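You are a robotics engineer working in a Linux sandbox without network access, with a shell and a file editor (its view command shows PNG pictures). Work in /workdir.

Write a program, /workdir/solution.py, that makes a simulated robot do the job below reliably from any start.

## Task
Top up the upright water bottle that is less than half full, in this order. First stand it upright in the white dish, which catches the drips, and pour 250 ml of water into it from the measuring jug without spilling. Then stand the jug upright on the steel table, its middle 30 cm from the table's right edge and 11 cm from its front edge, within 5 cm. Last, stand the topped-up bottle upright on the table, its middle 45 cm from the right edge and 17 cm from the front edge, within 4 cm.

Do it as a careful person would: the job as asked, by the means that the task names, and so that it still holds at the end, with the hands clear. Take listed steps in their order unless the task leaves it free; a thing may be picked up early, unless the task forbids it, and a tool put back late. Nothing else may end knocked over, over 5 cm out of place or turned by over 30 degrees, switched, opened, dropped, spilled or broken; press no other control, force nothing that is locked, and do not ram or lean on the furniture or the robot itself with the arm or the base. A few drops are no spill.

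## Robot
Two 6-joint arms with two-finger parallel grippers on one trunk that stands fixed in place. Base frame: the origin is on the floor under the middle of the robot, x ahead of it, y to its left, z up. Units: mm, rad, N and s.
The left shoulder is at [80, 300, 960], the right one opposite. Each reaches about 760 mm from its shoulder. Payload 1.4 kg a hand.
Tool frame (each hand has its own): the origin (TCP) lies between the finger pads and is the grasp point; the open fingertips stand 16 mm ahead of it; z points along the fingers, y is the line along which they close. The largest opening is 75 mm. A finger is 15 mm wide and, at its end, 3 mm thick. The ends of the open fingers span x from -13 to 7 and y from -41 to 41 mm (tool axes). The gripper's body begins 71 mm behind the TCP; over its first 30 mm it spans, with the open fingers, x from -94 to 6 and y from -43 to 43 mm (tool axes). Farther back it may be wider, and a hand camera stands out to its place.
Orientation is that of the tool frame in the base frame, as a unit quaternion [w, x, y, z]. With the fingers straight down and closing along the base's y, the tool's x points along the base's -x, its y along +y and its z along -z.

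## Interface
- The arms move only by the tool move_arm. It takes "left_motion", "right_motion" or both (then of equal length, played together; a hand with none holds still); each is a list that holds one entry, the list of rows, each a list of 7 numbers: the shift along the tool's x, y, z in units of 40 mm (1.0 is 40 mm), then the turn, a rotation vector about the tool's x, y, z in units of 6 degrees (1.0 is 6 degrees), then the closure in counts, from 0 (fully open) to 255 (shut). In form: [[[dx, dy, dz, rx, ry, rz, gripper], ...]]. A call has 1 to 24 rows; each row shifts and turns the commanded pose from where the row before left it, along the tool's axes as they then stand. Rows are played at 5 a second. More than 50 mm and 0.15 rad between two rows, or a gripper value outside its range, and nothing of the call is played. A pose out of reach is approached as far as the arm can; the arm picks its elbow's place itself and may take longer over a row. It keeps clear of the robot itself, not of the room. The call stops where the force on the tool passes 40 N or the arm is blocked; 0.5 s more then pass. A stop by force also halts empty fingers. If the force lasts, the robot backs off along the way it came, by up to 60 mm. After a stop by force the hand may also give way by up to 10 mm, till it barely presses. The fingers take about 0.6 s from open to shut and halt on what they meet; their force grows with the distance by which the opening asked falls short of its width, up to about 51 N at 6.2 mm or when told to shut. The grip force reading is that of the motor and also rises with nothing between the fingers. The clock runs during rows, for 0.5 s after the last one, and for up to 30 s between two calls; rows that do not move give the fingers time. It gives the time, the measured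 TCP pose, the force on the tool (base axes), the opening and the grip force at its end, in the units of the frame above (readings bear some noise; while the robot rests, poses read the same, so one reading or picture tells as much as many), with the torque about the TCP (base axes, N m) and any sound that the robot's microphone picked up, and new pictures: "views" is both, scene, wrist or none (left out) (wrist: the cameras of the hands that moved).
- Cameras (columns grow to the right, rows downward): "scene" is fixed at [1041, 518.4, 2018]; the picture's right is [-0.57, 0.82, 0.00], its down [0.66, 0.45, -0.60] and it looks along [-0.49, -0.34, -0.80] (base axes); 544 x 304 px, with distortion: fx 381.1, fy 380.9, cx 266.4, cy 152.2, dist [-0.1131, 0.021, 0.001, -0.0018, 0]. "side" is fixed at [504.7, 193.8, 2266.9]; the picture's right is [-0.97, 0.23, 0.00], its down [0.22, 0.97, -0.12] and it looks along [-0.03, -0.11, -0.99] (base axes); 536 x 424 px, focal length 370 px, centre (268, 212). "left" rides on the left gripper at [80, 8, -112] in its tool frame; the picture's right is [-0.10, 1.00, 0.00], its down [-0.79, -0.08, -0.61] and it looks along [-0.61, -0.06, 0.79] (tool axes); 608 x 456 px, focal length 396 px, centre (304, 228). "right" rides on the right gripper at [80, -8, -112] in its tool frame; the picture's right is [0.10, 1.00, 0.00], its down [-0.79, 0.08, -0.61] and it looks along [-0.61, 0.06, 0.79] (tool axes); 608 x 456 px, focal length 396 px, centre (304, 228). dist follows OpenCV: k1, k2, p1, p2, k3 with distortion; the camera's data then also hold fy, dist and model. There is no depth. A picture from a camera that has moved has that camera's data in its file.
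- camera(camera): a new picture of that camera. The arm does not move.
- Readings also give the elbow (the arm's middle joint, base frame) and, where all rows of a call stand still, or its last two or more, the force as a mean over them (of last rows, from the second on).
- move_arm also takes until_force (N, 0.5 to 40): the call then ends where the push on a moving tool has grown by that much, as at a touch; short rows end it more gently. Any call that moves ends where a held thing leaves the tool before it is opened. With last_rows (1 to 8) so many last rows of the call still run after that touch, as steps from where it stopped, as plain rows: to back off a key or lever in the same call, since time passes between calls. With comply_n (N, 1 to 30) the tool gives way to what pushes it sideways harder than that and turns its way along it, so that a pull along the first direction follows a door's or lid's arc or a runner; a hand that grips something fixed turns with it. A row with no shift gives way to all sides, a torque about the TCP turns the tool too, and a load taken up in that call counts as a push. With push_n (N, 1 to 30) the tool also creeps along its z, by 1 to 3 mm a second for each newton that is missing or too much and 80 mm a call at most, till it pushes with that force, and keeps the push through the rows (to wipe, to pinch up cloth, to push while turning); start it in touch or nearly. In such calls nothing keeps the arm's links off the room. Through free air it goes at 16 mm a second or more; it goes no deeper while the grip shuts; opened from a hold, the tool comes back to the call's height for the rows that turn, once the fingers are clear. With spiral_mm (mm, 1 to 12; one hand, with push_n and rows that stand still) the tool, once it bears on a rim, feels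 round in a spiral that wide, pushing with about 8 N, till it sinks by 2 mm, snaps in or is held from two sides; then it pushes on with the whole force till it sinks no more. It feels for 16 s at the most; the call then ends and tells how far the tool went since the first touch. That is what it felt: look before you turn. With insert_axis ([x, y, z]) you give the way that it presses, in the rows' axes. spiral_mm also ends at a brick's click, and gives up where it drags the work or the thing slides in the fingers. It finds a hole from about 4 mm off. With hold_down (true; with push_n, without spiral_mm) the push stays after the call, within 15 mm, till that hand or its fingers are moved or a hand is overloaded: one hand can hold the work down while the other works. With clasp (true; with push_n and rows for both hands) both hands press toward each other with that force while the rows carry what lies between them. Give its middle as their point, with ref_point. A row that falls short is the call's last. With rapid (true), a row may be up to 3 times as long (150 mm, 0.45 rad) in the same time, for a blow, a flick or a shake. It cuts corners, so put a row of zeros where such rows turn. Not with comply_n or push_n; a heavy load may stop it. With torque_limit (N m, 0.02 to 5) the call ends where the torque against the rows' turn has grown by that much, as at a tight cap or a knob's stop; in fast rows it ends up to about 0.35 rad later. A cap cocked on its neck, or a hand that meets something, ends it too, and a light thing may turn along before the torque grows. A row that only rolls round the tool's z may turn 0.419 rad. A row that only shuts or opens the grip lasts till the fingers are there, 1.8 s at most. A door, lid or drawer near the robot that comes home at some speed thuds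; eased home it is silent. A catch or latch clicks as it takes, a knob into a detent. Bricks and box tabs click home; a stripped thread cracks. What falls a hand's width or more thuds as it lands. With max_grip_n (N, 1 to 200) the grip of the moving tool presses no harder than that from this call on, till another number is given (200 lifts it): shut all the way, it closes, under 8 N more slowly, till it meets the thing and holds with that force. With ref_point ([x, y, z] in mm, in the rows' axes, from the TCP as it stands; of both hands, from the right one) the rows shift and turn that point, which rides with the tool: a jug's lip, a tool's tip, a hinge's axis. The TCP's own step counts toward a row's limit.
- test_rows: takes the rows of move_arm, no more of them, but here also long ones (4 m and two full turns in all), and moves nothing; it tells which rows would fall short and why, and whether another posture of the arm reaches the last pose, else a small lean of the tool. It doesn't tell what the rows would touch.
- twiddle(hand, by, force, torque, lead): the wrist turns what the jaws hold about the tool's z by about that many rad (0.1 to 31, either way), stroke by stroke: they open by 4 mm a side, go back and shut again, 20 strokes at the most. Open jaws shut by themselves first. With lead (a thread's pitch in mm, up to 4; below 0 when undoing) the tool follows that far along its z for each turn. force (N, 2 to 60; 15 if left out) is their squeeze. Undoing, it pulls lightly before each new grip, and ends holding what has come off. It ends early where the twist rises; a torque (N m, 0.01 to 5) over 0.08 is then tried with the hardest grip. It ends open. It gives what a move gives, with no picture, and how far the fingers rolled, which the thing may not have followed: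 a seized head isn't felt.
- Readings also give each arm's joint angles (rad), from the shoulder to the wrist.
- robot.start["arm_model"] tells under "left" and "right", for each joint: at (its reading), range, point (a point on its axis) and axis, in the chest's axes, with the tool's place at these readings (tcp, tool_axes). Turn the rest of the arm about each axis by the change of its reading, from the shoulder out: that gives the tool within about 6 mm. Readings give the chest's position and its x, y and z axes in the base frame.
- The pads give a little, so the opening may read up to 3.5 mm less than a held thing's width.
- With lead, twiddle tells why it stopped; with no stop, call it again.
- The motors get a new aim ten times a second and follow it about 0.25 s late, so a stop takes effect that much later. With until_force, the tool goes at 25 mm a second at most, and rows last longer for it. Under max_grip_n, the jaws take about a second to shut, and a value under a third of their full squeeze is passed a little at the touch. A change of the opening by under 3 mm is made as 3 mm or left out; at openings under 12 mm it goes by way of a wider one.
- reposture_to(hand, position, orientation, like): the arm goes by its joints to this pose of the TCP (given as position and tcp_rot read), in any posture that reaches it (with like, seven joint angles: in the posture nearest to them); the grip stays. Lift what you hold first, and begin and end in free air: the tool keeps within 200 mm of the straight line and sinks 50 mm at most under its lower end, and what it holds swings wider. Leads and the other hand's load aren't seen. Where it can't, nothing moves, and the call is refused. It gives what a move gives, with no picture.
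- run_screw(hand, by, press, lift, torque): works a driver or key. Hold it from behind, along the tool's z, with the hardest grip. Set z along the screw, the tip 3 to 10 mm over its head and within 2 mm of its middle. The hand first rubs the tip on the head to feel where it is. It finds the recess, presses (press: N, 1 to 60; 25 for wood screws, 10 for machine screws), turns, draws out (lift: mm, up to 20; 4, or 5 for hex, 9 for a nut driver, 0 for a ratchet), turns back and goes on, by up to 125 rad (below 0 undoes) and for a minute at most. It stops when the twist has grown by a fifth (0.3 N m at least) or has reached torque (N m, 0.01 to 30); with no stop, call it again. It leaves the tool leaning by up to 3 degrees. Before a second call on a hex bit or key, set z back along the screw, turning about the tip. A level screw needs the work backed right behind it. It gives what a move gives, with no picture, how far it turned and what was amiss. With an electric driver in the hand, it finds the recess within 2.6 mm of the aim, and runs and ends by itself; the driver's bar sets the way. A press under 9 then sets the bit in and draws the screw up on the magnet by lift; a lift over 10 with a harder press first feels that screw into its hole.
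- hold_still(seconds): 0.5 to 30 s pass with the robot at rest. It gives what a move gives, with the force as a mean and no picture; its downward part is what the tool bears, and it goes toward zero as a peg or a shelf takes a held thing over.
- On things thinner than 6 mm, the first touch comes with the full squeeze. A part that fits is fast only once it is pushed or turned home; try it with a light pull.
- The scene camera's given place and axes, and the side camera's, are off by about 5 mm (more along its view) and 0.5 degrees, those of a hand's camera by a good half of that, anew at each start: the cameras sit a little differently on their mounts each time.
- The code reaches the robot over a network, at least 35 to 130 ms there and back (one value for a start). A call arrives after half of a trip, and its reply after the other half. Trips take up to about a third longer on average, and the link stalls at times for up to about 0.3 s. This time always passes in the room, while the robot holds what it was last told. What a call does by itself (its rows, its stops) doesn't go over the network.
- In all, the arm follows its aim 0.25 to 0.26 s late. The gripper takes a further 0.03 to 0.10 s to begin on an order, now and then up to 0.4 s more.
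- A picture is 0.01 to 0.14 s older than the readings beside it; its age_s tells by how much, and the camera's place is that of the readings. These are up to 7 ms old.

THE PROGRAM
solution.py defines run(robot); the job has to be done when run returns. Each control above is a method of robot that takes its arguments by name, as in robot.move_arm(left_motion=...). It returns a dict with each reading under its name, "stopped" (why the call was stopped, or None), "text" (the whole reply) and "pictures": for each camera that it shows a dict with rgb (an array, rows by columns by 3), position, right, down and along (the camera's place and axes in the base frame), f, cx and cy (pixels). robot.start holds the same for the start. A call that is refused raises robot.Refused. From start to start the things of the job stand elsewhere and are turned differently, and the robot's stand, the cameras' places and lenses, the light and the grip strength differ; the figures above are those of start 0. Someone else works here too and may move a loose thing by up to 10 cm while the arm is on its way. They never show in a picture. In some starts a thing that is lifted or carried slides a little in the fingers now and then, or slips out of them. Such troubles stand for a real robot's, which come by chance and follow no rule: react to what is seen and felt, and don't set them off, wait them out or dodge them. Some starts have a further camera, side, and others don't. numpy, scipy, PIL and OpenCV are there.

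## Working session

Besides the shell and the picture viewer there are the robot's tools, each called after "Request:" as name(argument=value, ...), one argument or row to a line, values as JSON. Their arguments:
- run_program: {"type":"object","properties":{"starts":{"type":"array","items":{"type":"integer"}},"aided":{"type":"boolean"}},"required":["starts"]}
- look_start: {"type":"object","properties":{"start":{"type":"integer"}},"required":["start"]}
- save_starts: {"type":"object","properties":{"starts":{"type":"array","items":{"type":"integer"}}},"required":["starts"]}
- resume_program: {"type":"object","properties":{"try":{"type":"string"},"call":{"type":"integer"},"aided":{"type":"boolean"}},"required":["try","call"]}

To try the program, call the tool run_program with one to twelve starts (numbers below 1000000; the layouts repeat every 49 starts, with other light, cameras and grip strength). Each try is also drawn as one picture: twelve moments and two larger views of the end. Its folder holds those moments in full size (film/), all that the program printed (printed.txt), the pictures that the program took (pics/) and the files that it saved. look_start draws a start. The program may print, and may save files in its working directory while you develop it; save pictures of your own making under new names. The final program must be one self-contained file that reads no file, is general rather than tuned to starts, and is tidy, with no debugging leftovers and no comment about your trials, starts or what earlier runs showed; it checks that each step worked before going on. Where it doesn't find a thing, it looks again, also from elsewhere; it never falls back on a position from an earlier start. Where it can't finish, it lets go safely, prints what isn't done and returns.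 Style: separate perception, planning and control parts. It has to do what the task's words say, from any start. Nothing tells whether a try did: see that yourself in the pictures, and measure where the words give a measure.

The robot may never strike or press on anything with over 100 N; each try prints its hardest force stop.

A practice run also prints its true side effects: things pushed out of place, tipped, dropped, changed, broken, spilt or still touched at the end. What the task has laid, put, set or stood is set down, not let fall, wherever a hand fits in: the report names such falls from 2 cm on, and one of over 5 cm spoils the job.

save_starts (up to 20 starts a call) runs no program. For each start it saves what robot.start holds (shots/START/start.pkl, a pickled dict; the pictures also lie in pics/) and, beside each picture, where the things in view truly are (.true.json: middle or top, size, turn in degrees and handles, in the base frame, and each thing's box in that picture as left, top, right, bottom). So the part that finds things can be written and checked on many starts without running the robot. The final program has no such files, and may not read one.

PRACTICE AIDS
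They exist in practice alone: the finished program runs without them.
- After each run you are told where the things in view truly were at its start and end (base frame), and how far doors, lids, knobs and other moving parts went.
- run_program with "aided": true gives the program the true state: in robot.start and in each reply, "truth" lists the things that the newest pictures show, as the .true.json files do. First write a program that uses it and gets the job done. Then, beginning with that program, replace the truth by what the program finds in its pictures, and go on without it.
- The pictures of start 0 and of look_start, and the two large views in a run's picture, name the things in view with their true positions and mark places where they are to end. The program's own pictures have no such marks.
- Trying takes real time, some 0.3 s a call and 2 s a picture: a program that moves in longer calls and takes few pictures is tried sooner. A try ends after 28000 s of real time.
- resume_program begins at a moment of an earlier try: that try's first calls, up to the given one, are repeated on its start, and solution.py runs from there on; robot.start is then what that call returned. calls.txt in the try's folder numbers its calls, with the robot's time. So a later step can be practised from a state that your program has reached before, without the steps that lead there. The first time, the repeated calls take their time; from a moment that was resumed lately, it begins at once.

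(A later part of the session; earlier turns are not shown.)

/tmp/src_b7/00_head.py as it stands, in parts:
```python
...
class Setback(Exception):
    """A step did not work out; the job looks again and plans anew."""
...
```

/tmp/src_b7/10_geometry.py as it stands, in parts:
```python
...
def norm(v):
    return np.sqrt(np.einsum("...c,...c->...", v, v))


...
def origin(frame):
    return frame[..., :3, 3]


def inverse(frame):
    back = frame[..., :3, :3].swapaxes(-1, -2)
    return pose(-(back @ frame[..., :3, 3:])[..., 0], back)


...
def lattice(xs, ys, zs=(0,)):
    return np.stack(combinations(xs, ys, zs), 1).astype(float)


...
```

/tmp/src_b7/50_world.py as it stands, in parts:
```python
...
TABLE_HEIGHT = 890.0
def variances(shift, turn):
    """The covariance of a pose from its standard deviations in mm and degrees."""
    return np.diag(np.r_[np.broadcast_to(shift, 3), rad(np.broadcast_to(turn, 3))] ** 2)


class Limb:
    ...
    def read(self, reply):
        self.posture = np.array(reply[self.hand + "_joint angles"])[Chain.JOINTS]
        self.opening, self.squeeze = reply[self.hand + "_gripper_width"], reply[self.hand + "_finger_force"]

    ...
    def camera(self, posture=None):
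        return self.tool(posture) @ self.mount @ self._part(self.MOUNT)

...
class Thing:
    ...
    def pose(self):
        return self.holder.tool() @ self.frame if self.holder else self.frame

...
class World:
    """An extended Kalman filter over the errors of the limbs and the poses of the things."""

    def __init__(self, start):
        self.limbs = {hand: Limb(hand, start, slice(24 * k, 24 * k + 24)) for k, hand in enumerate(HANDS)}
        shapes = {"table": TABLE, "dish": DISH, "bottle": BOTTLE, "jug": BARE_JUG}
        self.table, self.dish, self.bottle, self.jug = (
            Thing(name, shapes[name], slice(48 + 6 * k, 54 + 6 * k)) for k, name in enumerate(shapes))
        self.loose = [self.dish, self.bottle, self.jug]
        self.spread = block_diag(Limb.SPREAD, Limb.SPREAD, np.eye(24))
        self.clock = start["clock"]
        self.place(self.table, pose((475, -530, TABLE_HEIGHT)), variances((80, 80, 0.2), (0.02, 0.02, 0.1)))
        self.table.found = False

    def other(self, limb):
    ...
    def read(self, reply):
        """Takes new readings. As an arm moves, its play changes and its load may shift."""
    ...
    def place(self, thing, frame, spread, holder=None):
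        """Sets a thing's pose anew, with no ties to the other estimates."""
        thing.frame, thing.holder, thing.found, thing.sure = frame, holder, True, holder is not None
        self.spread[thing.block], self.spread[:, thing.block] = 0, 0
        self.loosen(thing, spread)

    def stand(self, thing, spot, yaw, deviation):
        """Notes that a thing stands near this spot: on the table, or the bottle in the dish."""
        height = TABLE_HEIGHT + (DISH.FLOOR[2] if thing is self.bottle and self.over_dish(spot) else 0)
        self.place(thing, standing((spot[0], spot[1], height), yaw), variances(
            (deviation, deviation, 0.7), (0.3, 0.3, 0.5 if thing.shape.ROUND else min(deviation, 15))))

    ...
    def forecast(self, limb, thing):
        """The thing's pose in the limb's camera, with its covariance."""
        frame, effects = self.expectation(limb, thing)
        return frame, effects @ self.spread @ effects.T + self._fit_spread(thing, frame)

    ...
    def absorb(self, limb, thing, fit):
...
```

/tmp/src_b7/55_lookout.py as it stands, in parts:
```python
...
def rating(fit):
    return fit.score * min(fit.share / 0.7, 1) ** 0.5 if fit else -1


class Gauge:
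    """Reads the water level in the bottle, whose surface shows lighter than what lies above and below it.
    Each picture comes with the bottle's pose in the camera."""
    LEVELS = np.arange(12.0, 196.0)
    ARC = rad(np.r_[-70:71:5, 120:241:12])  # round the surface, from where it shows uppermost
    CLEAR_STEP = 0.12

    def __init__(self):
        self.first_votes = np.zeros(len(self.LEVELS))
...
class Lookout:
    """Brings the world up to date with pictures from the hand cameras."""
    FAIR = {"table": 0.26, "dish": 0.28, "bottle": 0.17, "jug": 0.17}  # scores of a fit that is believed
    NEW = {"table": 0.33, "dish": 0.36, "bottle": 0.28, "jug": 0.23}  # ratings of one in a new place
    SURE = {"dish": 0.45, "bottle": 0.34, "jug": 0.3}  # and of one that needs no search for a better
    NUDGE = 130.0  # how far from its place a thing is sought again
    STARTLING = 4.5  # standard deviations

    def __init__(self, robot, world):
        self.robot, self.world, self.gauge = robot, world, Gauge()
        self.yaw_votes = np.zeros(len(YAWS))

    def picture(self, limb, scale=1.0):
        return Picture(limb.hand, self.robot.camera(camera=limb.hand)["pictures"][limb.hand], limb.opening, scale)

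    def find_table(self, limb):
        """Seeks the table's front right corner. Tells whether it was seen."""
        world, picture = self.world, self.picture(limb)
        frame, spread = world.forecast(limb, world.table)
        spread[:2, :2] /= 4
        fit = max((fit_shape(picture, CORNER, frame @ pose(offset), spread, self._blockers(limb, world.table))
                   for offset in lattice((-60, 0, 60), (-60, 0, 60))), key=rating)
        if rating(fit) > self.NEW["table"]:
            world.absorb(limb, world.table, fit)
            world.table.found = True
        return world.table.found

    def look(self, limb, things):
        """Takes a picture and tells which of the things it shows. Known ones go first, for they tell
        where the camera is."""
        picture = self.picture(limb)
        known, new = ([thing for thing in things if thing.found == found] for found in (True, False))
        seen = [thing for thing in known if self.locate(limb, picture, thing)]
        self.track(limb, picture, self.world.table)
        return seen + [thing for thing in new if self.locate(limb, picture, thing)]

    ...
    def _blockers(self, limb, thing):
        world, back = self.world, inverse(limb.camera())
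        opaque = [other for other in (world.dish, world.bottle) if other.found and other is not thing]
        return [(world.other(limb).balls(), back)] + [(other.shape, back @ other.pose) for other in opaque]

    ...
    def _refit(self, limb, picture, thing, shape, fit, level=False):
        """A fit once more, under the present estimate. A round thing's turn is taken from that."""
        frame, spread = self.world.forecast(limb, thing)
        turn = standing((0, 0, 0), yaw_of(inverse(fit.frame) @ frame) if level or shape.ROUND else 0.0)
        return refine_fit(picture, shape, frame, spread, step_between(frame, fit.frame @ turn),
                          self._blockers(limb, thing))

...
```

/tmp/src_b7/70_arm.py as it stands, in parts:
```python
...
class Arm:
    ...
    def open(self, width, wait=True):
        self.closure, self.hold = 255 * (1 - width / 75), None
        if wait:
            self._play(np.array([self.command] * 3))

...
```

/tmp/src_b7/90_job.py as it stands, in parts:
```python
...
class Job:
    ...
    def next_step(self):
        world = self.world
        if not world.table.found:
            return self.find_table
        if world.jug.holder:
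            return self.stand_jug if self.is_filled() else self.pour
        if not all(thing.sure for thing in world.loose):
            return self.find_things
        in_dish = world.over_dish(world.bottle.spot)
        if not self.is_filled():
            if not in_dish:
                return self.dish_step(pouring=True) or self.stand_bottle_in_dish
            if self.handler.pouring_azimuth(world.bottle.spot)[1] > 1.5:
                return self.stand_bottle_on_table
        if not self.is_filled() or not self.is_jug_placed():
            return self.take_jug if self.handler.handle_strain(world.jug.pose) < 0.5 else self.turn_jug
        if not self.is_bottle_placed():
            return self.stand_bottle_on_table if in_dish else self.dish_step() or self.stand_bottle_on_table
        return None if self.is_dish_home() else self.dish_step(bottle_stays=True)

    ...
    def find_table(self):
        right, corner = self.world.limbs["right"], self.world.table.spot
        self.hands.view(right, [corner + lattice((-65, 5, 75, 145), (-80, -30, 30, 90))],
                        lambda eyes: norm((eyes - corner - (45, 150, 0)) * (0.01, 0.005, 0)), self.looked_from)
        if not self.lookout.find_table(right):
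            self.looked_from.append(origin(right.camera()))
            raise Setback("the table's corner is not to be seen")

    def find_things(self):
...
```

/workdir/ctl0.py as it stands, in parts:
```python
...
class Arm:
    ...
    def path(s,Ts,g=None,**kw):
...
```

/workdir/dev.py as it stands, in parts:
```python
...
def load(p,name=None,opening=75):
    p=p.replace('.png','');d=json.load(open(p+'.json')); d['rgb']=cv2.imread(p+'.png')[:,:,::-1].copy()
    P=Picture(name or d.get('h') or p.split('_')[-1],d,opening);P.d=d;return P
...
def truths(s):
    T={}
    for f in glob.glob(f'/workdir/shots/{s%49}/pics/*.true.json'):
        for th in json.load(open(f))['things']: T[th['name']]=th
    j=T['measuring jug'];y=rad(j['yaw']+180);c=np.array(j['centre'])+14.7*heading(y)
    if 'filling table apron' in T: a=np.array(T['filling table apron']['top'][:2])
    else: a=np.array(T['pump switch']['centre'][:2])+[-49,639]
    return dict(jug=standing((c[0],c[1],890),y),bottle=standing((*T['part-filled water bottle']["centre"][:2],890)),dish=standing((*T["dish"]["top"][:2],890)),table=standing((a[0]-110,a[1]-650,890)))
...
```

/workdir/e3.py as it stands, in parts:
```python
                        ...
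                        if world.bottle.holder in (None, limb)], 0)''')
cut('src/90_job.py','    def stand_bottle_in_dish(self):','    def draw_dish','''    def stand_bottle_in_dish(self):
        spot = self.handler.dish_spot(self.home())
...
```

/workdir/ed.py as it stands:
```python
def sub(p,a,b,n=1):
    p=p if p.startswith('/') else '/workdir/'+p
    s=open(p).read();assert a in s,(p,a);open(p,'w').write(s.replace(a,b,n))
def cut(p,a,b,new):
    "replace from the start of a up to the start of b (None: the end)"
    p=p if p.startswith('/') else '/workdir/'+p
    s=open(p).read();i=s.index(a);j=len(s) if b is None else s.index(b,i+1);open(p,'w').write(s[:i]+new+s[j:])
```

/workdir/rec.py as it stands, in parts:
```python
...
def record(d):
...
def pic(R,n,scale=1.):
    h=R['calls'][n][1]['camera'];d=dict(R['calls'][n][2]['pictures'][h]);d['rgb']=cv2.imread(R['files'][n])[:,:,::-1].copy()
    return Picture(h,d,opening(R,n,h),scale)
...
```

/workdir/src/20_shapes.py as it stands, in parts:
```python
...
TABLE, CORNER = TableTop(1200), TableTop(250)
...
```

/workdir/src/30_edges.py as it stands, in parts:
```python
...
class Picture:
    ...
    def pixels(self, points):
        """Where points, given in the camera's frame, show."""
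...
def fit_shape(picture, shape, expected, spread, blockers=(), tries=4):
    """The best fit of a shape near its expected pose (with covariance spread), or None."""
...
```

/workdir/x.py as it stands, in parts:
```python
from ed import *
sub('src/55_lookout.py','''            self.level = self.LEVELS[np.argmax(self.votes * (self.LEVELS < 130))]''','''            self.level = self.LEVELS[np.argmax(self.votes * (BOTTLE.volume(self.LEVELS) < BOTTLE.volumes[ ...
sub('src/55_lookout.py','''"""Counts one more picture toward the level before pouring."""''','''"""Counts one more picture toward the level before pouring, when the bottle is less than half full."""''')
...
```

```bash
cd /workdir && export OMP_NUM_THREADS=1 OPENBLAS_NUM_THREADS=1 && python3 - <<'E'
import sys;sys.path.insert(0,'/workdir')
from ed import *
sub('src/50_world.py','''        self.place(self.table, pose((475, -530, TABLE_HEIGHT)), variances((80, 80, 0.2), (0.02, 0.02, 0.1)))
        self.table.found = False
''','''        self.place_table(self.SOUGHT_CORNER)
        self.table.found = False
''')
sub('src/50_world.py','''    """An extended Kalman filter over the errors of the limbs and the poses of the things."""
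''','''    """An extended Kalman filter over the errors of the limbs and the poses of the things."""
    SOUGHT_CORNER = (475, -530)  # the middle of the area in which the table's corner is sought
''')
sub('src/50_world.py','''    def stand(self, thing, spot, yaw, deviation):''','''    def place_table(self, corner):
        self.place(self.table, pose((corner[0], corner[1], TABLE_HEIGHT)), variances((80, 80, 0.2), (0.02, 0.02, 0.1)))

    def stand(self, thing, spot, yaw, deviation):''')
cut('src/55_lookout.py','    def find_table(self, limb):','    def look(self, limb, things):','''    def find_table(self, limb):
        """Seeks the table's front right corner, each of whose lines has to show. Where they are faint,
        it is not sure till another look agrees."""
        world, table, picture = self.world, self.world.table, self.picture(limb)
        frame, blockers = inverse(limb.camera()) @ table.pose, self._blockers(limb, table)
        fits = [fit_shape(picture, CORNER, frame @ pose(offset), variances((27, 27, 10), 2.5), blockers, 3)
                for offset in lattice(range(-80, 81, 40), range(-80, 81, 40))]
        fit = max((fit for fit in fits if fit and fit.kind_scores[CORNER.KINDS].min() > self.FAINT_LINE),
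                  key=rating, default=None)
        if rating(fit) < self.NEW["table"]:
            return
        again = self._refit(limb, picture, table, CORNER, fit) if table.found else None
        agrees = rating(again) > rating(fit) - 0.04 and again.surprise < self.STARTLING
        if not agrees:
            world.place_table(origin(limb.camera() @ fit.frame))
        world.absorb(limb, table, self._refit(limb, picture, table, CORNER, fit) or fit)
        table.sure = agrees or rating(fit) > self.SURE["table"]

''')
sub('src/55_lookout.py','FAIR = {"table": 0.26,','FAIR = {"table": 0.35,')
sub('src/55_lookout.py','''    SURE = {"dish": 0.45, "bottle": 0.34, "jug": 0.3}  # and of one that needs no search for a better
''','''    SURE = {"table": 0.48, "dish": 0.45, "bottle": 0.34, "jug": 0.3}  # and of one that needs no search for a better
    FAINT_LINE = 0.12
''')
sub('src/90_job.py','''        if not world.table.found:
            return self.find_table''','''        if not world.table.sure:
            return self.find_table''')
sub('src/90_job.py','''        if not self.lookout.find_table(right):
            self.looked_from.append(origin(right.camera()))
            raise Setback("the table's corner is not to be seen")
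''','''        self.lookout.find_table(right)
        if not self.world.table.sure:
            self.looked_from.append(origin(right.camera()))
''')
E
cat > t83.py <<'E'
from rec import *
# the real find_table on each run's first picture, then on the following right-hand picture
res={**pickle.load(open('/tmp/tab0.pkl','rb')),**pickle.load(open('/tmp/tab1.pkl','rb'))}
for d in sorted(res)[int(sys.argv[1])::2]:
    R=record(d);n=int(d.split('start')[1]);T=origin(truths(n)['table'])
    W=World(R['start']);ks=sorted(R['est'])[:2];L=W.limbs['right'];O=Lookout(None,W);c0=1;out=[]
    for k in ks:
        for c in range(c0,k):
            if R['calls'][c][0]!='camera':W.read(R['calls'][c][2])
        c0=k;P=pic(R,k);O.picture=lambda limb:P;got=[]
        ab=W.absorb;W.absorb=lambda l,t,f:(got.append(f),ab(l,t,f))
        O.find_table(L);del W.absorb
        if got:
            f=got[0];ok=norm(P.pixels(origin(f.frame))-P.pixels(origin(res[d][1][0][0]))) if k==ks[0] else -1
            out.append(f"{rating(f):.2f} {f.kind_scores[CORNER.KINDS]} su{f.surprise:.1f} px{ok:.0f} {(W.table.spot-T)[:2].round()} {W.table.sure}")
        else: out.append('none')
    print(d[5:],' | '.join(out),flush=True)
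E
(timeout 570 python3 t83.py 0 > /tmp/a0.txt 2>&1 & timeout 570 python3 t83.py 1 > /tmp/a1.txt 2>&1; wait); sort /tmp/a0.txt /tmp/a1.txt | cut -c1-200
```

```text
017_start1 0.51 [0.72 0.48 0.51] su2.4 px1 [-11.  -1.] True | none
017_start14 0.47 [0.76 0.39 0.32] su1.1 px1 [-1. 11.] True | 0.39 [0.35 0.38 0.47] su1.0 px-1 [-4.  6.] True
017_start21 0.45 [0.62 0.3  0.42] su1.1 px0 [-4.  5.] False | 0.31 [0.21 0.27 0.45] su1.4 px-1 [-7.  5.] True
017_start23 0.43 [0.78 0.32 0.28] su1.7 px0 [-8. 11.] False | none
017_start28 0.54 [0.73 0.46 0.45] su0.7 px0 [3. 1.] True | 0.44 [0.34 0.5  0.58] su0.8 px-1 [-5. -3.] True
017_start35 0.56 [0.71 0.47 0.49] su0.5 px0 [2. 4.] True | 0.58 [0.81 0.25 0.57] su0.9 px-1 [-0.  2.] True
017_start5 0.56 [0.71 0.5  0.47] su1.2 px0 [2. 3.] True | 0.42 [0.34 0.44 0.53] su0.9 px-1 [-4.  3.] True
017_start6 0.39 [0.5  0.49 0.4 ] su0.8 px0 [-17.  19.] False | none
018_start1 0.43 [0.51 0.55 0.4 ] su1.6 px1 [-15.  15.] True | none
018_start14 0.45 [0.73 0.34 0.33] su1.1 px1 [1. 9.] False | 0.35 [0.28 0.33 0.43] su1.3 px-1 [-4.  0.] True
018_start23 0.45 [0.76 0.42 0.29] su1.8 px1 [-9. 10.] True | 0.51 [0.89 0.37 0.38] su1.6 px-1 [7. 5.] True
018_start28 0.53 [0.74 0.48 0.39] su0.7 px0 [ 4. -0.] True | 0.43 [0.17 0.45 0.52] su0.9 px-1 [-4. -3.] True
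018_start35 0.63 [0.83 0.51 0.52] su0.5 px0 [ 4. -2.] True | 0.38 [0.42 0.47 0.39] su0.2 px-1 [ 1. 13.] False
018_start50 0.58 [0.8  0.56 0.42] su2.3 px0 [-15.  -2.] True | none
018_start6 0.37 [0.71 0.45 0.25] su0.8 px1 [-9. 14.] False | 0.32 [0.31 0.4  0.38] su0.6 px-1 [-11.   7.] True
018_start77 0.53 [0.78 0.45 0.32] su0.8 px0 [5. 1.] True | none
019_start14 0.51 [0.74 0.39 0.46] su1.2 px0 [ 5. -5.] True | 0.40 [0.29 0.46 0.44] su1.3 px-1 [ 1. -3.] True
019_start21 0.46 [0.64 0.28 0.46] su0.8 px0 [ 2. -6.] False | 0.38 [0.22 0.37 0.52] su0.8 px-1 [ 4. 12.] False
019_start23 0.52 [0.78 0.44 0.42] su2.2 px2 [4. 1.] True | none
019_start28 0.53 [0.77 0.44 0.4 ] su0.9 px0 [ 1. 13.] True | 0.40 [0.22 0.54 0.34] su0.9 px-1 [-6.  3.] True
019_start35 0.63 [0.83 0.49 0.54] su0.6 px0 [ 4. -1.] True | 0.37 [0.34 0.51 0.28] su1.0 px-1 [-5. -3.] True
019_start5 0.57 [0.71 0.53 0.49] su1.2 px0 [0. 3.] True | 0.37 [0.26 0.47 0.4 ] su0.7 px-1 [-5.  0.] True
019_start50 0.54 [0.76 0.54 0.46] su2.4 px0 [-17.  -1.] True | none
019_start6 0.36 [0.52 0.49 0.32] su0.7 px1 [-16.  18.] False | none
020_start11 0.49 [0.76 0.35 0.36] su0.9 px0 [-3. -9.] True | 0.47 [0.21 0.57 0.56] su1.1 px-1 [-1.  3.] True
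020_start19 0.50 [0.77 0.36 0.41] su1.2 px0 [-2. 12.] True | 0.44 [0.22 0.42 0.6 ] su0.9 px-1 [ 4. 13.] True
020_start24 0.55 [0.71 0.58 0.44] su1.4 px0 [-8. 20.] True | none
020_start25 0.57 [0.81 0.5  0.36] su1.8 px1 [-15.  -6.] True | 0.40 [0.22 0.41 0.53] su1.4 px-1 [-13.   4.] True
020_start36 none | none
020_start38 0.52 [0.71 0.38 0.45] su0.5 px0 [ 1. -0.] True | 0.42 [0.28 0.45 0.55] su0.9 px-1 [ 1. -2.] True
020_start55 0.67 [0.91 0.63 0.49] su1.1 px0 [-35.   4.] True | none
020_start9 0.56 [0.48 0.66 0.48] su1.0 px0 [-9. 21.] True | none
021_start49 0.52 [0.73 0.47 0.34] su1.6 px0 [ 2. 17.] True | 0.34 [0.28 0.43 0.37] su1.3 px-1 [-7.  7.] True
021_start51 0.52 [0.74 0.51 0.35] su1.0 px0 [-10.   3.] True | 0.35 [0.16 0.38 0.53] su1.1 px-1 [-10.   7.] True
021_start52 0.59 [0.85 0.57 0.38] su1.9 px0 [-14.  -2.] True | none
021_start53 0.49 [0.78 0.35 0.3 ] su1.2 px1 [10. 23.] True | 0.39 [0.26 0.43 0.53] su1.3 px-1 [-0.  5.] True
021_start56 0.46 [0.78 0.36 0.32] su0.8 px0 [ -7. -13.] False | none
021_start57 0.51 [0.8  0.52 0.23] su1.5 px0 [-7.  5.] True | none
021_start59 0.55 [0.31 0.68 0.5 ] su2.5 px0 [-29.  15.] True | none
021_start61 0.58 [0.71 0.6  0.41] su1.9 px0 [-2.  5.] True | 0.41 [0.79 0.27 0.44] su1.1 px-1 [-4.  8.] True
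022_start111 0.50 [0.77 0.31 0.4 ] su0.8 px0 [ 0. -2.] True | 0.41 [0.21 0.33 0.64] su1.4 px-1 [-7. -1.] True
022_start113 0.51 [0.79 0.4  0.35] su0.8 px1 [11. 17.] True | 0.49 [0.88 0.61 0.26] su1.2 px-1 [1. 7.] True
022_start114 0.59 [0.78 0.49 0.48] su0.7 px0 [-1. -8.] True | 0.37 [0.17 0.45 0.5 ] su0.8 px-1 [-0.  1.] True
022_start115 0.57 [0.83 0.65 0.26] su1.5 px0 [-14.  -6.] True | none
022_start116 0.44 [0.75 0.36 0.25] su1.1 px2 [-1. 12.] True | 0.40 [0.35 0.46 0.47] su0.4 px-1 [-3.  8.] True
022_start118 0.49 [0.75 0.33 0.38] su1.0 px0 [-18. -21.] True | none
022_start120 0.53 [0.75 0.55 0.32] su1.9 px0 [-1.  6.] True | 0.41 [0.35 0.42 0.56] su1.3 px-1 [-7.  5.] True
022_start124 0.51 [0.77 0.44 0.35] su0.8 px1 [-6. 10.] True | 0.31 [0.21 0.35 0.37] su0.5 px-1 [-10.   6.] True
023_start174 0.51 [0.74 0.42 0.4 ] su1.6 px0 [6. 2.] False | 0.35 [0.23 0.5  0.18] su0.3 px-1 [6. 5.] True
023_start176 0.54 [0.74 0.46 0.44] su0.9 px0 [5. 4.] True | none
023_start177 0.57 [0.82 0.58 0.29] su1.8 px0 [-7. -1.] True | none
023_start178 0.52 [0.78 0.45 0.34] su1.0 px0 [-5.  8.] True | 0.38 [0.17 0.41 0.57] su0.7 px-1 [-0. -4.] False
023_start179 0.50 [0.75 0.33 0.39] su0.7 px0 [10.  1.] True | 0.33 [0.35 0.4  0.36] su1.2 px-1 [1. 0.] True
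023_start180 0.48 [0.71 0.4  0.37] su1.2 px0 [ 6. -1.] False | 0.41 [0.27 0.45 0.53] su0.8 px-1 [5. 3.] True
023_start181 0.56 [0.61 0.53 0.53] su1.3 px0 [6. 1.] True | 0.44 [0.81 0.4  0.2 ] su1.2 px-1 [-1. -0.] True
023_start184 0.54 [0.63 0.44 0.55] su0.6 px1 [10.  4.] True | 0.48 [0.78 0.4  0.14] su1.5 px-1 [3. 3.] True
024_start201 0.52 [0.6  0.57 0.38] su1.9 px0 [1. 4.] True | 0.52 [0.77 0.4  0.22] su0.6 px-1 [-6. 31.] True
024_start210 0.56 [0.79 0.52 0.35] su1.6 px0 [-3.  4.] True | none
024_start214 0.52 [0.8  0.43 0.3 ] su1.3 px2 [-8.  8.] True | 0.34 [0.28 0.41 0.39] su0.8 px-1 [-7.  3.] True
024_start219 0.61 [0.85 0.64 0.36] su1.1 px0 [-31.  16.] True | none
024_start224 0.45 [0.75 0.33 0.27] su0.6 px0 [ 1. -8.] False | 0.34 [0.27 0.37 0.39] su1.4 px-1 [-1. -0.] True
024_start225 0.60 [0.77 0.51 0.53] su0.7 px0 [3. 0.] True | 0.34 [0.45 0.42 0.27] su1.7 px-1 [-11.  -1.] True
024_start228 0.60 [0.81 0.6  0.36] su1.9 px0 [-2. -8.] True | 0.31 [0.17 0.42 0.26] su1.8 px-1 [-7. -3.] True
024_start231 0.49 [0.77 0.39 0.36] su0.6 px0 [2. 5.] True | 0.39 [0.37 0.5  0.41] su0.7 px-1 [-4.  3.] True
```

```bash
cd /workdir && export OMP_NUM_THREADS=1 OPENBLAS_NUM_THREADS=1 && python3 - <<'E'
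import sys;sys.path.insert(0,'/workdir')
from ed import *
sub('src/50_world.py','self.place_table(self.SOUGHT_CORNER)','self.place_table(self.SOUGHT_CORNER, 0)')
sub('src/50_world.py','''    def place_table(self, corner):
        self.place(self.table, pose((corner[0], corner[1], TABLE_HEIGHT)), variances((80, 80, 0.2), (0.02, 0.02, 0.1)))
''','''    def place_table(self, corner, deviation):
        self.place(self.table, pose((corner[0], corner[1], TABLE_HEIGHT)),
                   variances((deviation, deviation, 0.2), (0.02, 0.02, 0.1)))
''')
cut('src/55_lookout.py','    def find_table(self, limb):','    def look(self, limb, things):','''    def find_table(self, limb):
        """Seeks the table's front right corner. A faint one is not sure till another look agrees."""
        world, table, picture = self.world, self.world.table, self.picture(limb)
        frame, spread = world.forecast(limb, table)
        spread[:2, :2] += 20 ** 2 * np.eye(2)
        fit = max((fit_shape(picture, CORNER, frame @ pose(offset), spread, self._blockers(limb, table), tries=3)
                   for offset in lattice(range(-80, 81, 40), range(-80, 81, 40))), key=corner_rating)
        if corner_rating(fit) < self.NEW["table"]:
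            return
        again = self._refit(limb, picture, table, CORNER, fit) if table.found else None
        agrees = rating(again) > rating(fit) - 0.08 and again.surprise < self.STARTLING
        if not agrees:
            world.place_table(origin(limb.camera() @ fit.frame), 80)
        world.absorb(limb, table, fit)
        table.sure = agrees or corner_rating(fit) > self.SURE["table"]

''')
sub('src/55_lookout.py','''    SURE = {"table": 0.48, "dish": 0.45, "bottle": 0.34, "jug": 0.3}  # and of one that needs no search for a better
    FAINT_LINE = 0.12
''','''    SURE = {"table": 0.39, "dish": 0.45, "bottle": 0.34, "jug": 0.3}  # and of one that needs no search for a better
''')
sub('src/55_lookout.py','NEW = {"table": 0.33,','NEW = {"table": 0.28,')
sub('src/55_lookout.py','''class Gauge:''','''def corner_rating(fit):
    """The faintest of the corner's lines counts as much as all of them together."""
    return (rating(fit) + fit.kind_scores[CORNER.KINDS].min()) / 2 if fit else -1


class Gauge:''')
E
sed -i 's/{rating(f):.2f} {f.kind/{corner_rating(f):.2f} {f.kind/' t83.py
(timeout 570 python3 t83.py 0 > /tmp/a0.txt 2>&1 & timeout 570 python3 t83.py 1 > /tmp/a1.txt 2>&1; wait); sort /tmp/a0.txt /tmp/a1.txt | cut -c1-200
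```

```text
017_start1 0.50 [0.69 0.5  0.5 ] su3.6 px1 [-9.  3.] True | 0.28 [0.29 0.35 0.3 ] su2.5 px-1 [-11.  -2.] True
017_start14 0.46 [0.76 0.39 0.46] su1.8 px1 [ 4. -8.] True | 0.38 [0.36 0.41 0.52] su3.5 px-1 [ 1. -0.] True
017_start21 0.38 [0.61 0.32 0.38] su2.9 px0 [-2. -0.] False | 0.30 [0.27 0.28 0.48] su1.6 px-1 [-6.  5.] True
017_start23 0.39 [0.76 0.33 0.34] su3.9 px1 [4. 5.] True | none
017_start28 0.49 [0.73 0.47 0.44] su1.9 px0 [3. 0.] True | 0.41 [0.4  0.43 0.58] su3.5 px-1 [-5. -2.] True
017_start35 0.51 [0.71 0.46 0.48] su0.5 px0 [2. 4.] True | 0.42 [0.81 0.26 0.57] su2.9 px-1 [-1.  1.] True
017_start5 0.53 [0.71 0.51 0.49] su2.4 px0 [2. 1.] True | 0.39 [0.34 0.44 0.55] su0.5 px-1 [-4.  3.] True
017_start6 0.40 [0.43 0.51 0.41] su0.7 px1 [-17.  20.] True | none
018_start1 0.40 [0.57 0.52 0.38] su2.1 px1 [-11.  11.] True | none
018_start14 0.44 [0.73 0.38 0.43] su1.8 px0 [ 7. -7.] True | 0.32 [0.28 0.36 0.45] su4.0 px-1 [ 3. -6.] True
018_start23 0.38 [0.4  0.49 0.35] su2.7 px2 [-16.  19.] False | 0.42 [0.82 0.36 0.4 ] su2.9 px-1 [-11.  12.] True
018_start28 0.47 [0.75 0.47 0.41] su1.4 px0 [ 3. -2.] True | 0.33 [0.22 0.44 0.54] su1.5 px-1 [-4. -2.] True
018_start35 0.57 [0.83 0.51 0.52] su0.6 px0 [ 4. -2.] True | 0.38 [0.42 0.46 0.39] su1.4 px-1 [-6. -1.] True
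018_start50 0.51 [0.8  0.54 0.43] su3.3 px0 [-14.  -2.] True | none
018_start6 0.36 [0.4  0.55 0.36] su1.3 px3 [-18.  22.] False | 0.31 [0.36 0.34 0.32] su1.4 px-1 [-20.   4.] True
018_start77 0.43 [0.79 0.42 0.34] su2.2 px0 [ 1. -1.] True | none
019_start14 0.46 [0.74 0.39 0.49] su1.8 px0 [ 6. -6.] True | 0.35 [0.29 0.47 0.45] su1.8 px-1 [ 2. -3.] True
019_start21 0.38 [0.65 0.28 0.47] su1.7 px0 [ 0. -7.] False | 0.34 [0.28 0.38 0.54] su3.9 px-1 [-4.  5.] True
019_start23 0.48 [0.78 0.44 0.43] su2.7 px2 [3. 1.] True | none
019_start28 0.49 [0.79 0.47 0.43] su2.0 px1 [ 2. -2.] True | 0.31 [0.22 0.54 0.34] su3.5 px-1 [-4. -2.] True
019_start35 0.56 [0.83 0.49 0.56] su3.2 px0 [3. 0.] True | 0.36 [0.35 0.52 0.33] su0.5 px-1 [-6. -2.] True
019_start5 0.53 [0.71 0.53 0.49] su2.6 px0 [-1.  2.] True | 0.34 [0.31 0.45 0.44] su1.6 px-1 [-7.  2.] True
019_start50 0.50 [0.77 0.55 0.46] su3.6 px0 [-15.   0.] True | 0.31 [0.35 0.32 0.33] su2.3 px-1 [-17.  -3.] True
019_start6 0.35 [0.38 0.51 0.35] su1.8 px1 [-19.  23.] False | none
020_start11 0.43 [0.76 0.35 0.37] su1.9 px0 [ -6. -10.] True | 0.37 [0.26 0.59 0.56] su3.8 px-1 [-3.  3.] True
020_start19 0.45 [0.77 0.39 0.38] su3.2 px0 [ 1. 17.] True | 0.33 [0.22 0.42 0.6 ] su2.2 px-1 [ 4. 14.] True
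020_start24 0.51 [0.77 0.5  0.48] su1.9 px1 [ 9. 12.] True | 0.29 [0.9 0.  0. ] su1.8 px-1 [11. 92.] False
020_start25 0.56 [0.81 0.5  0.54] su1.7 px0 [ -6. -13.] True | 0.33 [0.22 0.47 0.55] su4.0 px-1 [-4.  3.] True
020_start36 0.37 [0.82 0.61 0.19] su3.0 px0 [-37.   6.] False | none
020_start38 0.46 [0.73 0.4  0.42] su4.1 px0 [ 3. -3.] True | 0.36 [0.28 0.47 0.56] su2.2 px-1 [ 3. -3.] True
020_start55 0.58 [0.9  0.62 0.5 ] su2.9 px0 [-35.   4.] True | none
020_start9 0.53 [0.49 0.66 0.51] su2.5 px0 [-8. 20.] True | 0.28 [0.92 0.   0.  ] su1.5 px-1 [-21. 103.] False
021_start49 0.45 [0.73 0.45 0.38] su3.0 px0 [-1. 15.] True | 0.31 [0.28 0.44 0.39] su2.1 px-1 [-9.  5.] True
021_start51 0.48 [0.72 0.5  0.42] su3.3 px0 [-13.   2.] True | none
021_start52 0.50 [0.85 0.56 0.39] su2.5 px0 [-15.  -3.] True | none
021_start53 0.49 [0.77 0.42 0.45] su1.8 px0 [15.  6.] True | 0.33 [0.25 0.47 0.57] su1.7 px-1 [7. 0.] True
021_start56 0.41 [0.79 0.37 0.35] su2.1 px0 [ -6. -14.] True | none
021_start57 0.40 [0.79 0.49 0.29] su4.0 px0 [-11.   2.] True | none
021_start59 0.45 [0.35 0.67 0.5 ] su2.8 px0 [-26.  15.] True | none
021_start61 0.56 [0.74 0.51 0.58] su5.4 px1 [ 1. -4.] True | 0.37 [0.78 0.3  0.46] su2.8 px-1 [ 2. -2.] True
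022_start111 0.42 [0.77 0.34 0.39] su1.9 px0 [ 1. -4.] True | 0.35 [0.27 0.36 0.64] su2.1 px-1 [-7. -1.] True
022_start113 0.50 [0.79 0.45 0.46] su1.9 px0 [15.  2.] True | 0.35 [0.87 0.62 0.22] su1.8 px-1 [ 4. -3.] True
022_start114 0.56 [0.78 0.52 0.51] su3.6 px0 [-2. -5.] True | 0.30 [0.22 0.44 0.47] su3.5 px-1 [-1.  2.] True
022_start115 0.44 [0.83 0.64 0.3 ] su2.2 px0 [-12.  -7.] True | 0.28 [0.92 0.   0.  ] su1.9 px-1 [-8. 73.] False
022_start116 0.44 [0.75 0.38 0.39] su1.9 px0 [ 3. -4.] True | 0.36 [0.32 0.49 0.47] su0.7 px-1 [3. 3.] True
022_start118 0.41 [0.75 0.32 0.4 ] su2.1 px0 [-17. -19.] True | none
022_start120 0.44 [0.72 0.51 0.37] su3.6 px0 [-6.  3.] True | 0.39 [0.35 0.47 0.58] su2.4 px-1 [-9.  4.] True
022_start124 0.46 [0.77 0.42 0.39] su2.1 px1 [-7.  9.] True | 0.29 [0.26 0.34 0.32] su2.4 px-1 [-13.   9.] True
023_start174 0.47 [0.75 0.44 0.42] su3.3 px0 [7. 2.] True | none
023_start176 0.48 [0.73 0.45 0.43] su1.1 px0 [5. 5.] True | none
023_start177 0.45 [0.82 0.51 0.34] su2.0 px1 [-10.  -1.] True | none
023_start178 0.47 [0.78 0.41 0.42] su3.7 px0 [-3.  7.] True | none
023_start179 0.42 [0.76 0.34 0.41] su3.0 px0 [10.  4.] True | 0.37 [0.4  0.41 0.4 ] su0.5 px-1 [-2.  2.] True
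023_start180 0.44 [0.71 0.41 0.39] su1.8 px0 [ 7. -1.] True | 0.34 [0.27 0.46 0.53] su0.3 px-1 [6. 3.] True
023_start181 0.54 [0.63 0.54 0.52] su3.9 px0 [ 6. -1.] True | 0.29 [0.81 0.4  0.15] su2.2 px-1 [-6.  6.] True
023_start184 0.49 [0.63 0.45 0.56] su1.8 px1 [10.  3.] True | 0.31 [0.78 0.38 0.15] su3.8 px-1 [3. 2.] True
024_start201 0.54 [0.7  0.51 0.56] su2.4 px1 [ 9. -1.] True | 0.34 [0.76 0.38 0.19] su1.9 px-1 [-12.   6.] True
024_start210 0.46 [0.8  0.5  0.36] su4.4 px0 [-2.  2.] True | none
024_start214 0.53 [0.81 0.47 0.48] su3.5 px0 [3. 7.] True | 0.30 [0.25 0.44 0.39] su2.5 px-1 [2. 5.] True
024_start219 0.49 [0.85 0.65 0.36] su1.4 px0 [-31.  16.] True | none
024_start224 0.38 [0.75 0.33 0.3 ] su1.0 px0 [ 1. -8.] False | 0.34 [0.32 0.36 0.42] su2.4 px-1 [-2.  1.] True
024_start225 0.56 [0.77 0.51 0.53] su0.8 px0 [3. 0.] True | 0.30 [0.45 0.42 0.26] su0.9 px-1 [-10.  -0.] True
024_start228 0.49 [0.82 0.6  0.37] su4.2 px0 [ -2. -10.] True | none
024_start231 0.43 [0.77 0.4  0.37] su1.8 px0 [0. 4.] True | 0.41 [0.41 0.5  0.47] su1.8 px-1 [-5.  5.] True
```

```bash
cd /workdir && export OMP_NUM_THREADS=1 OPENBLAS_NUM_THREADS=1 && python3 - <<'E'
import sys;sys.path.insert(0,'/workdir')
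from ed import *
sub('src/55_lookout.py','''    return (rating(fit) + fit.kind_scores[CORNER.KINDS].min()) / 2 if fit else -1
''','''    return np.sqrt(max(rating(fit), 0) * max(fit.kind_scores[CORNER.KINDS].min(), 0)) if fit else 0
''')
sub('src/55_lookout.py','NEW = {"table": 0.28,','NEW = {"table": 0.26,')
E
(timeout 280 python3 t83.py 0 > /tmp/a0.txt 2>&1 & timeout 280 python3 t83.py 1 > /tmp/a1.txt 2>&1; wait); sort /tmp/a0.txt /tmp/a1.txt | grep -E "False|^[^|]*none|px[3-9]|px[0-9][0-9]" | cut -c1-200; cat /tmp/a0.txt /tmp/a1.txt | wc -l; cat variants.py; sed -n 150,230p mock2.py
```

```text
017_start21 0.38 [0.61 0.32 0.38] su2.9 px0 [-2. -0.] False | 0.30 [0.27 0.28 0.48] su1.6 px-1 [-6.  5.] True
017_start23 0.39 [0.76 0.33 0.34] su3.9 px1 [4. 5.] False | none
018_start23 0.37 [0.4  0.49 0.35] su2.7 px2 [-16.  19.] False | 0.42 [0.82 0.36 0.4 ] su2.9 px-1 [-11.  12.] True
018_start6 0.36 [0.4  0.55 0.36] su1.3 px3 [-18.  22.] False | 0.31 [0.36 0.34 0.32] su1.4 px-1 [-20.   4.] True
019_start21 0.37 [0.65 0.28 0.47] su1.7 px0 [ 0. -7.] False | 0.33 [0.28 0.38 0.54] su3.9 px-1 [-4.  5.] True
019_start6 0.35 [0.38 0.51 0.35] su1.8 px1 [-19.  23.] False | none
020_start36 0.32 [0.82 0.61 0.19] su3.0 px0 [-37.   6.] False | none
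021_start57 0.39 [0.79 0.49 0.29] su4.0 px0 [-11.   2.] False | none
024_start224 0.37 [0.75 0.32 0.3 ] su1.0 px0 [ 1. -8.] False | 0.34 [0.33 0.37 0.42] su3.9 px-1 [-2.  0.] True
64
VARIANTS={}
        s.begin();s.pics+=1;l=s.L[camera];d=dict(s.start['pictures'][camera]);d['rgb']=s.render(l)
        F=l.chain.forward(l.posture)[0]@l.mount;d.update(position=origin(F),right=F[:3,0],down=F[:3,1],along=F[:3,2])
        if s.save:cv2.imwrite(f'{s.save}/{s.pics:03d}_{camera}.png',d['rgb'][:,:,::-1])
        s.cpu=time.process_time();return {'pictures':{camera:d}}
    def render(s,l):
        C=inverse(l.camera());im=s.bg.copy();P=l.lens
        def px(F,p):
            c=apply(C@F,np.array(p,float));return np.int32(np.clip(P.pixels(c[c[:,2]>25]),-3000,3000)*8)
        def mask(polys,hull=True):
            m=np.zeros((456,608),np.uint8)
            for p in polys:
                if len(p)>2:cv2.fillPoly(m,[cv2.convexHull(p) if hull else p],255,cv2.LINE_AA,3)
            return cv2.erode(m,np.ones((2,2)))//2+cv2.erode(m,np.ones((2,2)),anchor=(0,0))//2
        def blend(m,col,a=1.):
            x,y,w,h=cv2.boundingRect(m);k=m[y:y+h,x:x+w,None]*np.float32(a/255);v=im[y:y+h,x:x+w];v+=(np.float32(col)-v)*k
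        def line(p,col,closed=False):
            m=np.zeros((456,608),np.uint8);cv2.polylines(m,[p],closed,255,1,cv2.LINE_AA,3);blend(m,col)
        blend(mask([px(s.table,lattice(np.linspace(0,600,20),np.linspace(0,1300,30)))]),(125,122,120))
        for pts,_,k in TABLE.lines[:2]:line(px(s.table,pts),(230,230,225))
        eye=origin(l.camera());order=sorted(s.things,key=lambda o:-apart(origin(o.frame),eye)-(50 if o is s.dish else 0))
        for o in order:
            F=o.frame
            if o is s.dish:
                blend(mask([px(F,np.r_[circle(50.7,0,40)[0],circle(58.5,38,40)[0]])]),(160,156,140));blend(mask([px(F,circle(61.2,40,60)[0])]),(225,220,200))
            elif o is s.bottle:
                S=np.r_[BOTTLE.samples[:-1:2],[(12.6,232.5)]];rings=[circle(r,z,24)[0] for r,z in S]
                blend(mask([px(F,np.r_[a,b]) for a,b in zip(rings,rings[1:])]),(30,70,125),.85)
                lv=BOTTLE.level(s.vb)+s.rng.normal()*min(s.flow/8,2);zs=np.linspace(3,lv,14);rings=[circle(BOTTLE.radius_at(z)-.6,z,24)[0] for z in zs]
                blend(mask([px(F,np.r_[a,b]) for a,b in zip(rings,rings[1:])]),(58,100,140),.9)
                if apart(origin(F),origin(s.dish.frame))<40:
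                    a=bearing(apply(inverse(s.dish.frame),eye))+np.linspace(-1,1,20)
                    blend(mask([px(s.dish.frame,np.r_[heading(a)*50.7,heading(a[::-1])*58.5+UP*38])],False),(160,156,140))
            else:
                W=JUG.wall[:,::4];rings=[circle(50.6,1.7,60)[0],W[8],W[16],W[19],W[22],JUG.rim[0]]
                blend(mask([px(F,np.r_[a,b]) for a,b in zip(rings,rings[1:])]),(185,185,178),.33);line(px(F,JUG.rim[0]),(200,200,195),True)
                e=apply(inverse(F),eye);p,_,r=JUG.bar_sides(e);vis=~JUG.covers(e,p,0)
                blend(mask([px(F,[p[k]+r[k],p[k]-r[k],p[k+1]+r[k+1],p[k+1]-r[k+1]]) for k in range(len(p)-1) if vis[k]]),(195,195,188),.55)
        o=next(x for x in s.L.values() if x is not l);B=o.balls();c=apply(C,B.centres);m=np.zeros((456,608),np.uint8)
        near=min(norm(origin(t.frame)-eye) for t in s.things)
        for p,r in zip(c,B.radii):
            if p[2]>r and norm(p)<near+60:cv2.circle(m,tuple(int(v) for v in np.clip(P.pixels(p),-3000,3000)),int(.7*r*P.focal[0]/p[2]),255,-1)
        blend(m,(45,45,45));blend(cv2.erode(np.uint8(~P._clear_pixels(l.opening))*255,np.ones((15,15))),(40,40,40))
        a,b=s.rng.integers(40,size=2);return np.uint8(np.clip(im+s.noise[a:a+456,b:b+608],0,255))
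    def result(s):
        t=origin(s.table);j=apart(apply(s.jug.frame,(-14.7,0,0)),t+JUG_GOAL);j2=apart(origin(s.jug.frame),t+JUG_GOAL);b=apart(origin(s.bottle.frame),t+BOTTLE_GOAL);d=apart(origin(s.dish.frame),s.home)
        ok=max(j,j2)<50 and b<40 and d<50 and abs(s.vb-s.vb0-250)<25 and s.spill<5 and not any(o.holder for o in s.things)
        return f"{'OK  ' if ok else 'FAIL'} in {s.vb-s.vb0:.0f} spill {s.spill:.0f} jug {j:.0f}/{j2:.0f} bottle {b:.0f} dish {d:.0f}/{np.degrees(yaw_of(s.dish.frame)):.0f} t {s.clock:.0f} cpu {s.cpusum:.0f} calls {s.calls} pics {s.pics}"
def trace(cls,names,M):
    for n in names:
        f=cls.__dict__[n];f=getattr(f,'orig',f)
        def g(self,*a,_f=f,_n=n,**k):
            print(f'  {M.clock:6.1f} {_n}');return _f(self,*a,**k)
        g.orig=f;g.__name__=n;setattr(cls,n,g)
if __name__=='__main__':
    opts={a:True for a in sys.argv[1:] if a in('nudge','slide','slip','catch')};V='-v' in sys.argv
    for n in [int(a) for a in sys.argv[1:] if a.isdigit()]:
        if 'save' in sys.argv:os.system('rm -rf /tmp/mp;mkdir -p /tmp/mp');opts['save']='/tmp/mp'
        M=Mock(n,**opts);t=time.time()
        if V:
            trace(Job,'find_table find_things stand_bottle_in_dish stand_bottle_on_table move_dish turn_jug take_jug pour stand_jug'.split(),M);trace(Pour,['_stream','_pause'],M)
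        try:run(M)
        except Exception:traceback.print_exc(limit=-5,file=sys.stdout)
        print(n,M.result(),f'({time.time()-t:.0f}s)');print('    ',' '.join(f'{k}={v[0]}@{v[1]}' for k,v in M.notes.items() if V or k.startswith(('HIT','short','stream')) or k.startswith(('fall','press','grasp')) and v[0]>6),flush=True)
```

```bash
cd /workdir && export OMP_NUM_THREADS=1 OPENBLAS_NUM_THREADS=1 && (timeout 500 python3 mock2.py 5 34 6 -v > /tmp/m0.txt 2>&1 & timeout 500 python3 mock2.py 29 37 21 1 > /tmp/m1.txt 2>&1; wait); cut -c1-200 /tmp/m0.txt /tmp/m1.txt; cat src/85_pour.py
```

```text
     3.6 find_table
     8.7 find_things
    30.6 move_dish
    50.4 stand_bottle_in_dish
    80.0 turn_jug
   106.0 take_jug
   128.3 pour
   162.5 _stream
   203.0 _pause
   211.4 stand_jug
   234.8 stand_bottle_on_table
Done: poured 252 ml.
5 OK   in 254 spill 0 jug 6/9 bottle 34 dish 43/1 t 272 cpu 45 calls 263 pics 83 (54s)
     sing left=0.8@111 wristrad left=126.0@1 lead at rows=37.5@75 sing right=0.3@105 wristrad right=121.3@13 grasp off rim=1.0@43 swing dish=1.3@43 rim z err=11.1@103 fall dish=0.0@48 tilt at release=
     3.6 find_table
     8.5 find_things
    29.5 stand_bottle_in_dish
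    56.6 take_jug
    75.8 pour
   105.5 _stream
   134.1 _pause
   142.5 stand_jug
   164.5 stand_bottle_on_table
Done: poured 255 ml.
34 OK   in 257 spill 0 jug 7/8 bottle 2 dish 0/0 t 204 cpu 35 calls 200 pics 61 (41s)
     sing left=0.7@28 wristrad left=125.9@1 lead at rows=33.7@51 sing right=0.5@65 wristrad right=122.0@13 grasp off neck=1.5@41 press bottle=0.0@42 fall bottle=-0.0@54 tilt at release=0.8@162 grasp o
     3.6 find_table
     8.9 find_things
    27.4 move_dish
    53.0 stand_bottle_in_dish
    82.0 turn_jug
   107.5 turn_jug
   127.7 take_jug
   148.6 pour
   174.5 _stream
   214.6 _pause
   222.9 stand_jug
   247.0 stand_bottle_on_table
   280.6 move_dish
Done: poured 245 ml.
6 OK   in 246 spill 0 jug 5/10 bottle 7 dish 40/-5 t 305 cpu 47 calls 295 pics 96 (55s)
     sing left=0.6@88 wristrad left=217.6@1 lead at rows=39.6@74 sing right=0.5@107 wristrad right=110.6@5 grasp off rim=2.3@296 swing dish=6.9@44 rim z err=9.6@45 fall dish=0.0@51 tilt at release=0.3
Done: poured 251 ml.
29 OK   in 252 spill 0 jug 5/10 bottle 1 dish 0/0 t 225 cpu 36 calls 231 pics 70 (43s)
     stream off=6.4@158
Done: poured 254 ml.
37 OK   in 255 spill 0 jug 6/9 bottle 2 dish 0/0 t 216 cpu 32 calls 217 pics 64 (39s)
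     stream off=3.9@130
Done: poured 248 ml.
21 OK   in 250 spill 0 jug 6/8 bottle 7 dish 0/0 t 195 cpu 33 calls 201 pics 64 (39s)
     stream off=3.5@117
Done: poured 254 ml.
1 OK   in 256 spill 0 jug 3/11 bottle 4 dish 9/3 t 263 cpu 44 calls 251 pics 82 (49s)
     stream off=3.1@157
# ======================================================================================
# Control: pouring
# ======================================================================================

class Pour:
    """Tilts the lifted jug about its lip, which the watching camera keeps over the bottle's mouth,
    until the level in the bottle has risen by the amount."""
    RELEASE, LAST_HEAD = 19.0, 24.0  # what one step of the tilt brings above the lip, and what is to stay there
    AFTERFLOW, SHORTFALL = 1.1, 10.0  # how long before the amount is reached the tilt is taken back; ml
    TILTS = rad([28, 45, 65])  # at first, midway and near the end
    BACK, EASED = 35.0, 4.0  # how far the lip is kept back before and after, and while the jug is righted

    def __init__(self, hands):
        self.hands, self.world, self.lookout, self.gauge = hands, hands.world, hands.lookout, hands.lookout.gauge
        self.jug, self.bottle = self.world.jug, self.world.bottle
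        self.limb = self.jug.holder
        self.arm, self.watcher = hands.arms[self.limb], self.world.other(self.limb)
        self.azimuth = hands.handler.pouring_azimuth(self.bottle.spot)[0]
        self.tilt, self.transfer = self.TILTS[0], None
        self.wanted = AMOUNT - self.gauge.poured
        self.usual_score, self.blind_looks = 0.0, 0

    def run(self):
        self._approach()
        try:
            self._close_in()
            for _ in range(3):
                self._stream()
                self._pause()
                if self.gauge.poured > AMOUNT - self.SHORTFALL:
                    break
        finally:
            if self.hands.holds(self.limb):
                self._aim(self.tilt - rad(8), self.EASED)
                self._aim(self.tilt, self.BACK)

    def _pose(self, tilt, back=0.0):
        flow = self.transfer.flow if self.transfer else 0.0
        return Handler.pouring_pose(apply(self.bottle.pose, BOTTLE.MOUTH), self.azimuth, tilt, flow, back)

    def _approach(self):
        """Brings the jug near, and finds how it lies to the bottle from ahead and then from the side."""
        self._watch(rad(5), line_between(self.jug.pose, self._pose(self.tilt, self.BACK), 3))
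        self._check_bottle()
        self.limb.centre = self._centre()
        self.hands.carry(self.jug, self._pose(self.tilt, self.BACK))
        self._check_bottle()
        shunned = []
        for _ in range(3):
            self._watch(rad(60), shunned=shunned)
            if self.jug in self._check_bottle(leeway=8):
                return
            shunned.append(origin(self.watcher.camera()))
        raise Setback("the jug's lip is not to be seen")

    def _close_in(self):
        """Brings the lip over the mouth by stages, for the arm strays when its joints turn back."""
        for share in (0.7, 0.35, 0):
            self._aim(self.tilt, share * self.BACK)
        self.gauge.start(*self._track())
        self.transfer = Transfer(self.gauge, self.world.clock)

    def _watch(self, angle, way=(), shunned=()):
        """Takes the watcher to a view from this angle off the spout's direction."""
        def liking(eyes):
            sights = eyes - apply(self.bottle.pose, BOTTLE.MOUTH)
            return 1.5 * wrap(bearing(sights) - self.azimuth - angle) ** 2 + ((sights[:, 2] - 60) / 120) ** 2

        first, middle, last = (self._pose(tilt) for tilt in self.TILTS)
        frames = [self.jug.pose, *way, first, last]
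        bottle = apply(self.bottle.pose, np.concatenate([circle(30, height, 5)[0] for height in (60, 120, 180, 233)]))
        sights = [bottle, bottle, apply(first, JUG.rim[0]), apply(middle, JUG.skin), apply(last, JUG.rim[0])]
        self.hands.watch(self.limb, [frame @ inverse(self.jug.frame) for frame in frames],
                         [(self.jug, frame) for frame in frames], sights, liking, shunned)

    def _check_bottle(self, leeway=20):
        before = self.bottle.spot
        seen = self.hands.check(self.jug, self.bottle)
        if self.bottle not in seen or apart(before, self.bottle.spot) > leeway:
            self.bottle.sure = self.world.dish.sure = False
            raise Setback("the bottle is not where it was")
        return seen

    def _stream(self):
        """Tilts on, while the lip is in its place, till the water on its way makes up the amount."""
        transfer, most_held = self.transfer, 0.0
        for _ in range(120):
            miss = self._look()
            if transfer.moved + transfer.flow * self.AFTERFLOW > self.wanted:
                return
            most_held = max(most_held, transfer.held) if transfer.moved > 80 else 0.0
            if transfer.faint_looks > 5 or transfer.held < max(most_held - 80, self.wanted - 20):
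                raise Defeat("the level in the bottle doesn't rise as it should")
            capacity = JUG.capacity(self.tilt)
            kept = np.clip(transfer.held - self.wanted - self.LAST_HEAD, capacity - self.RELEASE, capacity)
            self._aim(JUG.brimming_tilt(kept) if miss < 5 else self.tilt)
        raise Setback("the pouring takes too long")

    def _pause(self):
        """Ends the stream, lets the last drops fall and reads the calm level."""
        self._aim(self.tilt - rad(7), self.EASED)
        for _ in range(2):
            self._aim(self.tilt, self.EASED)
            self._look()

    def _look(self):
        """Follows the level. Gives how far the lip is off its place."""
        self.transfer.follow(*self._track(), self.tilt, self.world.clock)
        return apart(apply(self.jug.pose, JUG.LIP), apply(self._pose(self.tilt), JUG.LIP))

    def _track(self):
        """Follows the bottle and the jug in a new picture. Gives that, and the bottle's pose in the camera."""
        lookout, watcher = self.lookout, self.watcher
        if not self.hands.holds(self.limb):
            raise Setback("the jug has slipped out")
        picture = lookout.picture(watcher)
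        if not lookout.track(watcher, picture, self.bottle, tries=0):
            self.world.loosen(self.bottle, variances((4, 4, 0), 0))
            self._check_bottle(leeway=8)
        score = lookout.track(watcher, picture, self.jug, tries=0, least=0.8 * self.usual_score)
        seen = score or lookout.locate(watcher, picture, self.jug)
        self.usual_score, self.blind_looks = score, 0 if seen else self.blind_looks + 1
        if self.blind_looks > 3:
            raise Setback("the jug's lip is not to be seen")
        return picture, inverse(watcher.camera()) @ self.bottle.pose

    def _centre(self):
        """Where the jug's weight hangs in the tool; the water runs toward the spout as it tilts."""
        return apply(self.jug.frame, Handler.CENTRES["jug"] + (25 * self.tilt, 0, 0))

    def _aim(self, tilt, back=0.0):
        self.tilt = max(tilt, 0.0)
        self.limb.centre = self._centre()
        self.arm.take_up(0.5)
        self.hands.lead(self.jug, self._pose(self.tilt, back),
                        weight=Handler.JUG_WEIGHT - WATER_WEIGHT * self.gauge.poured)
```

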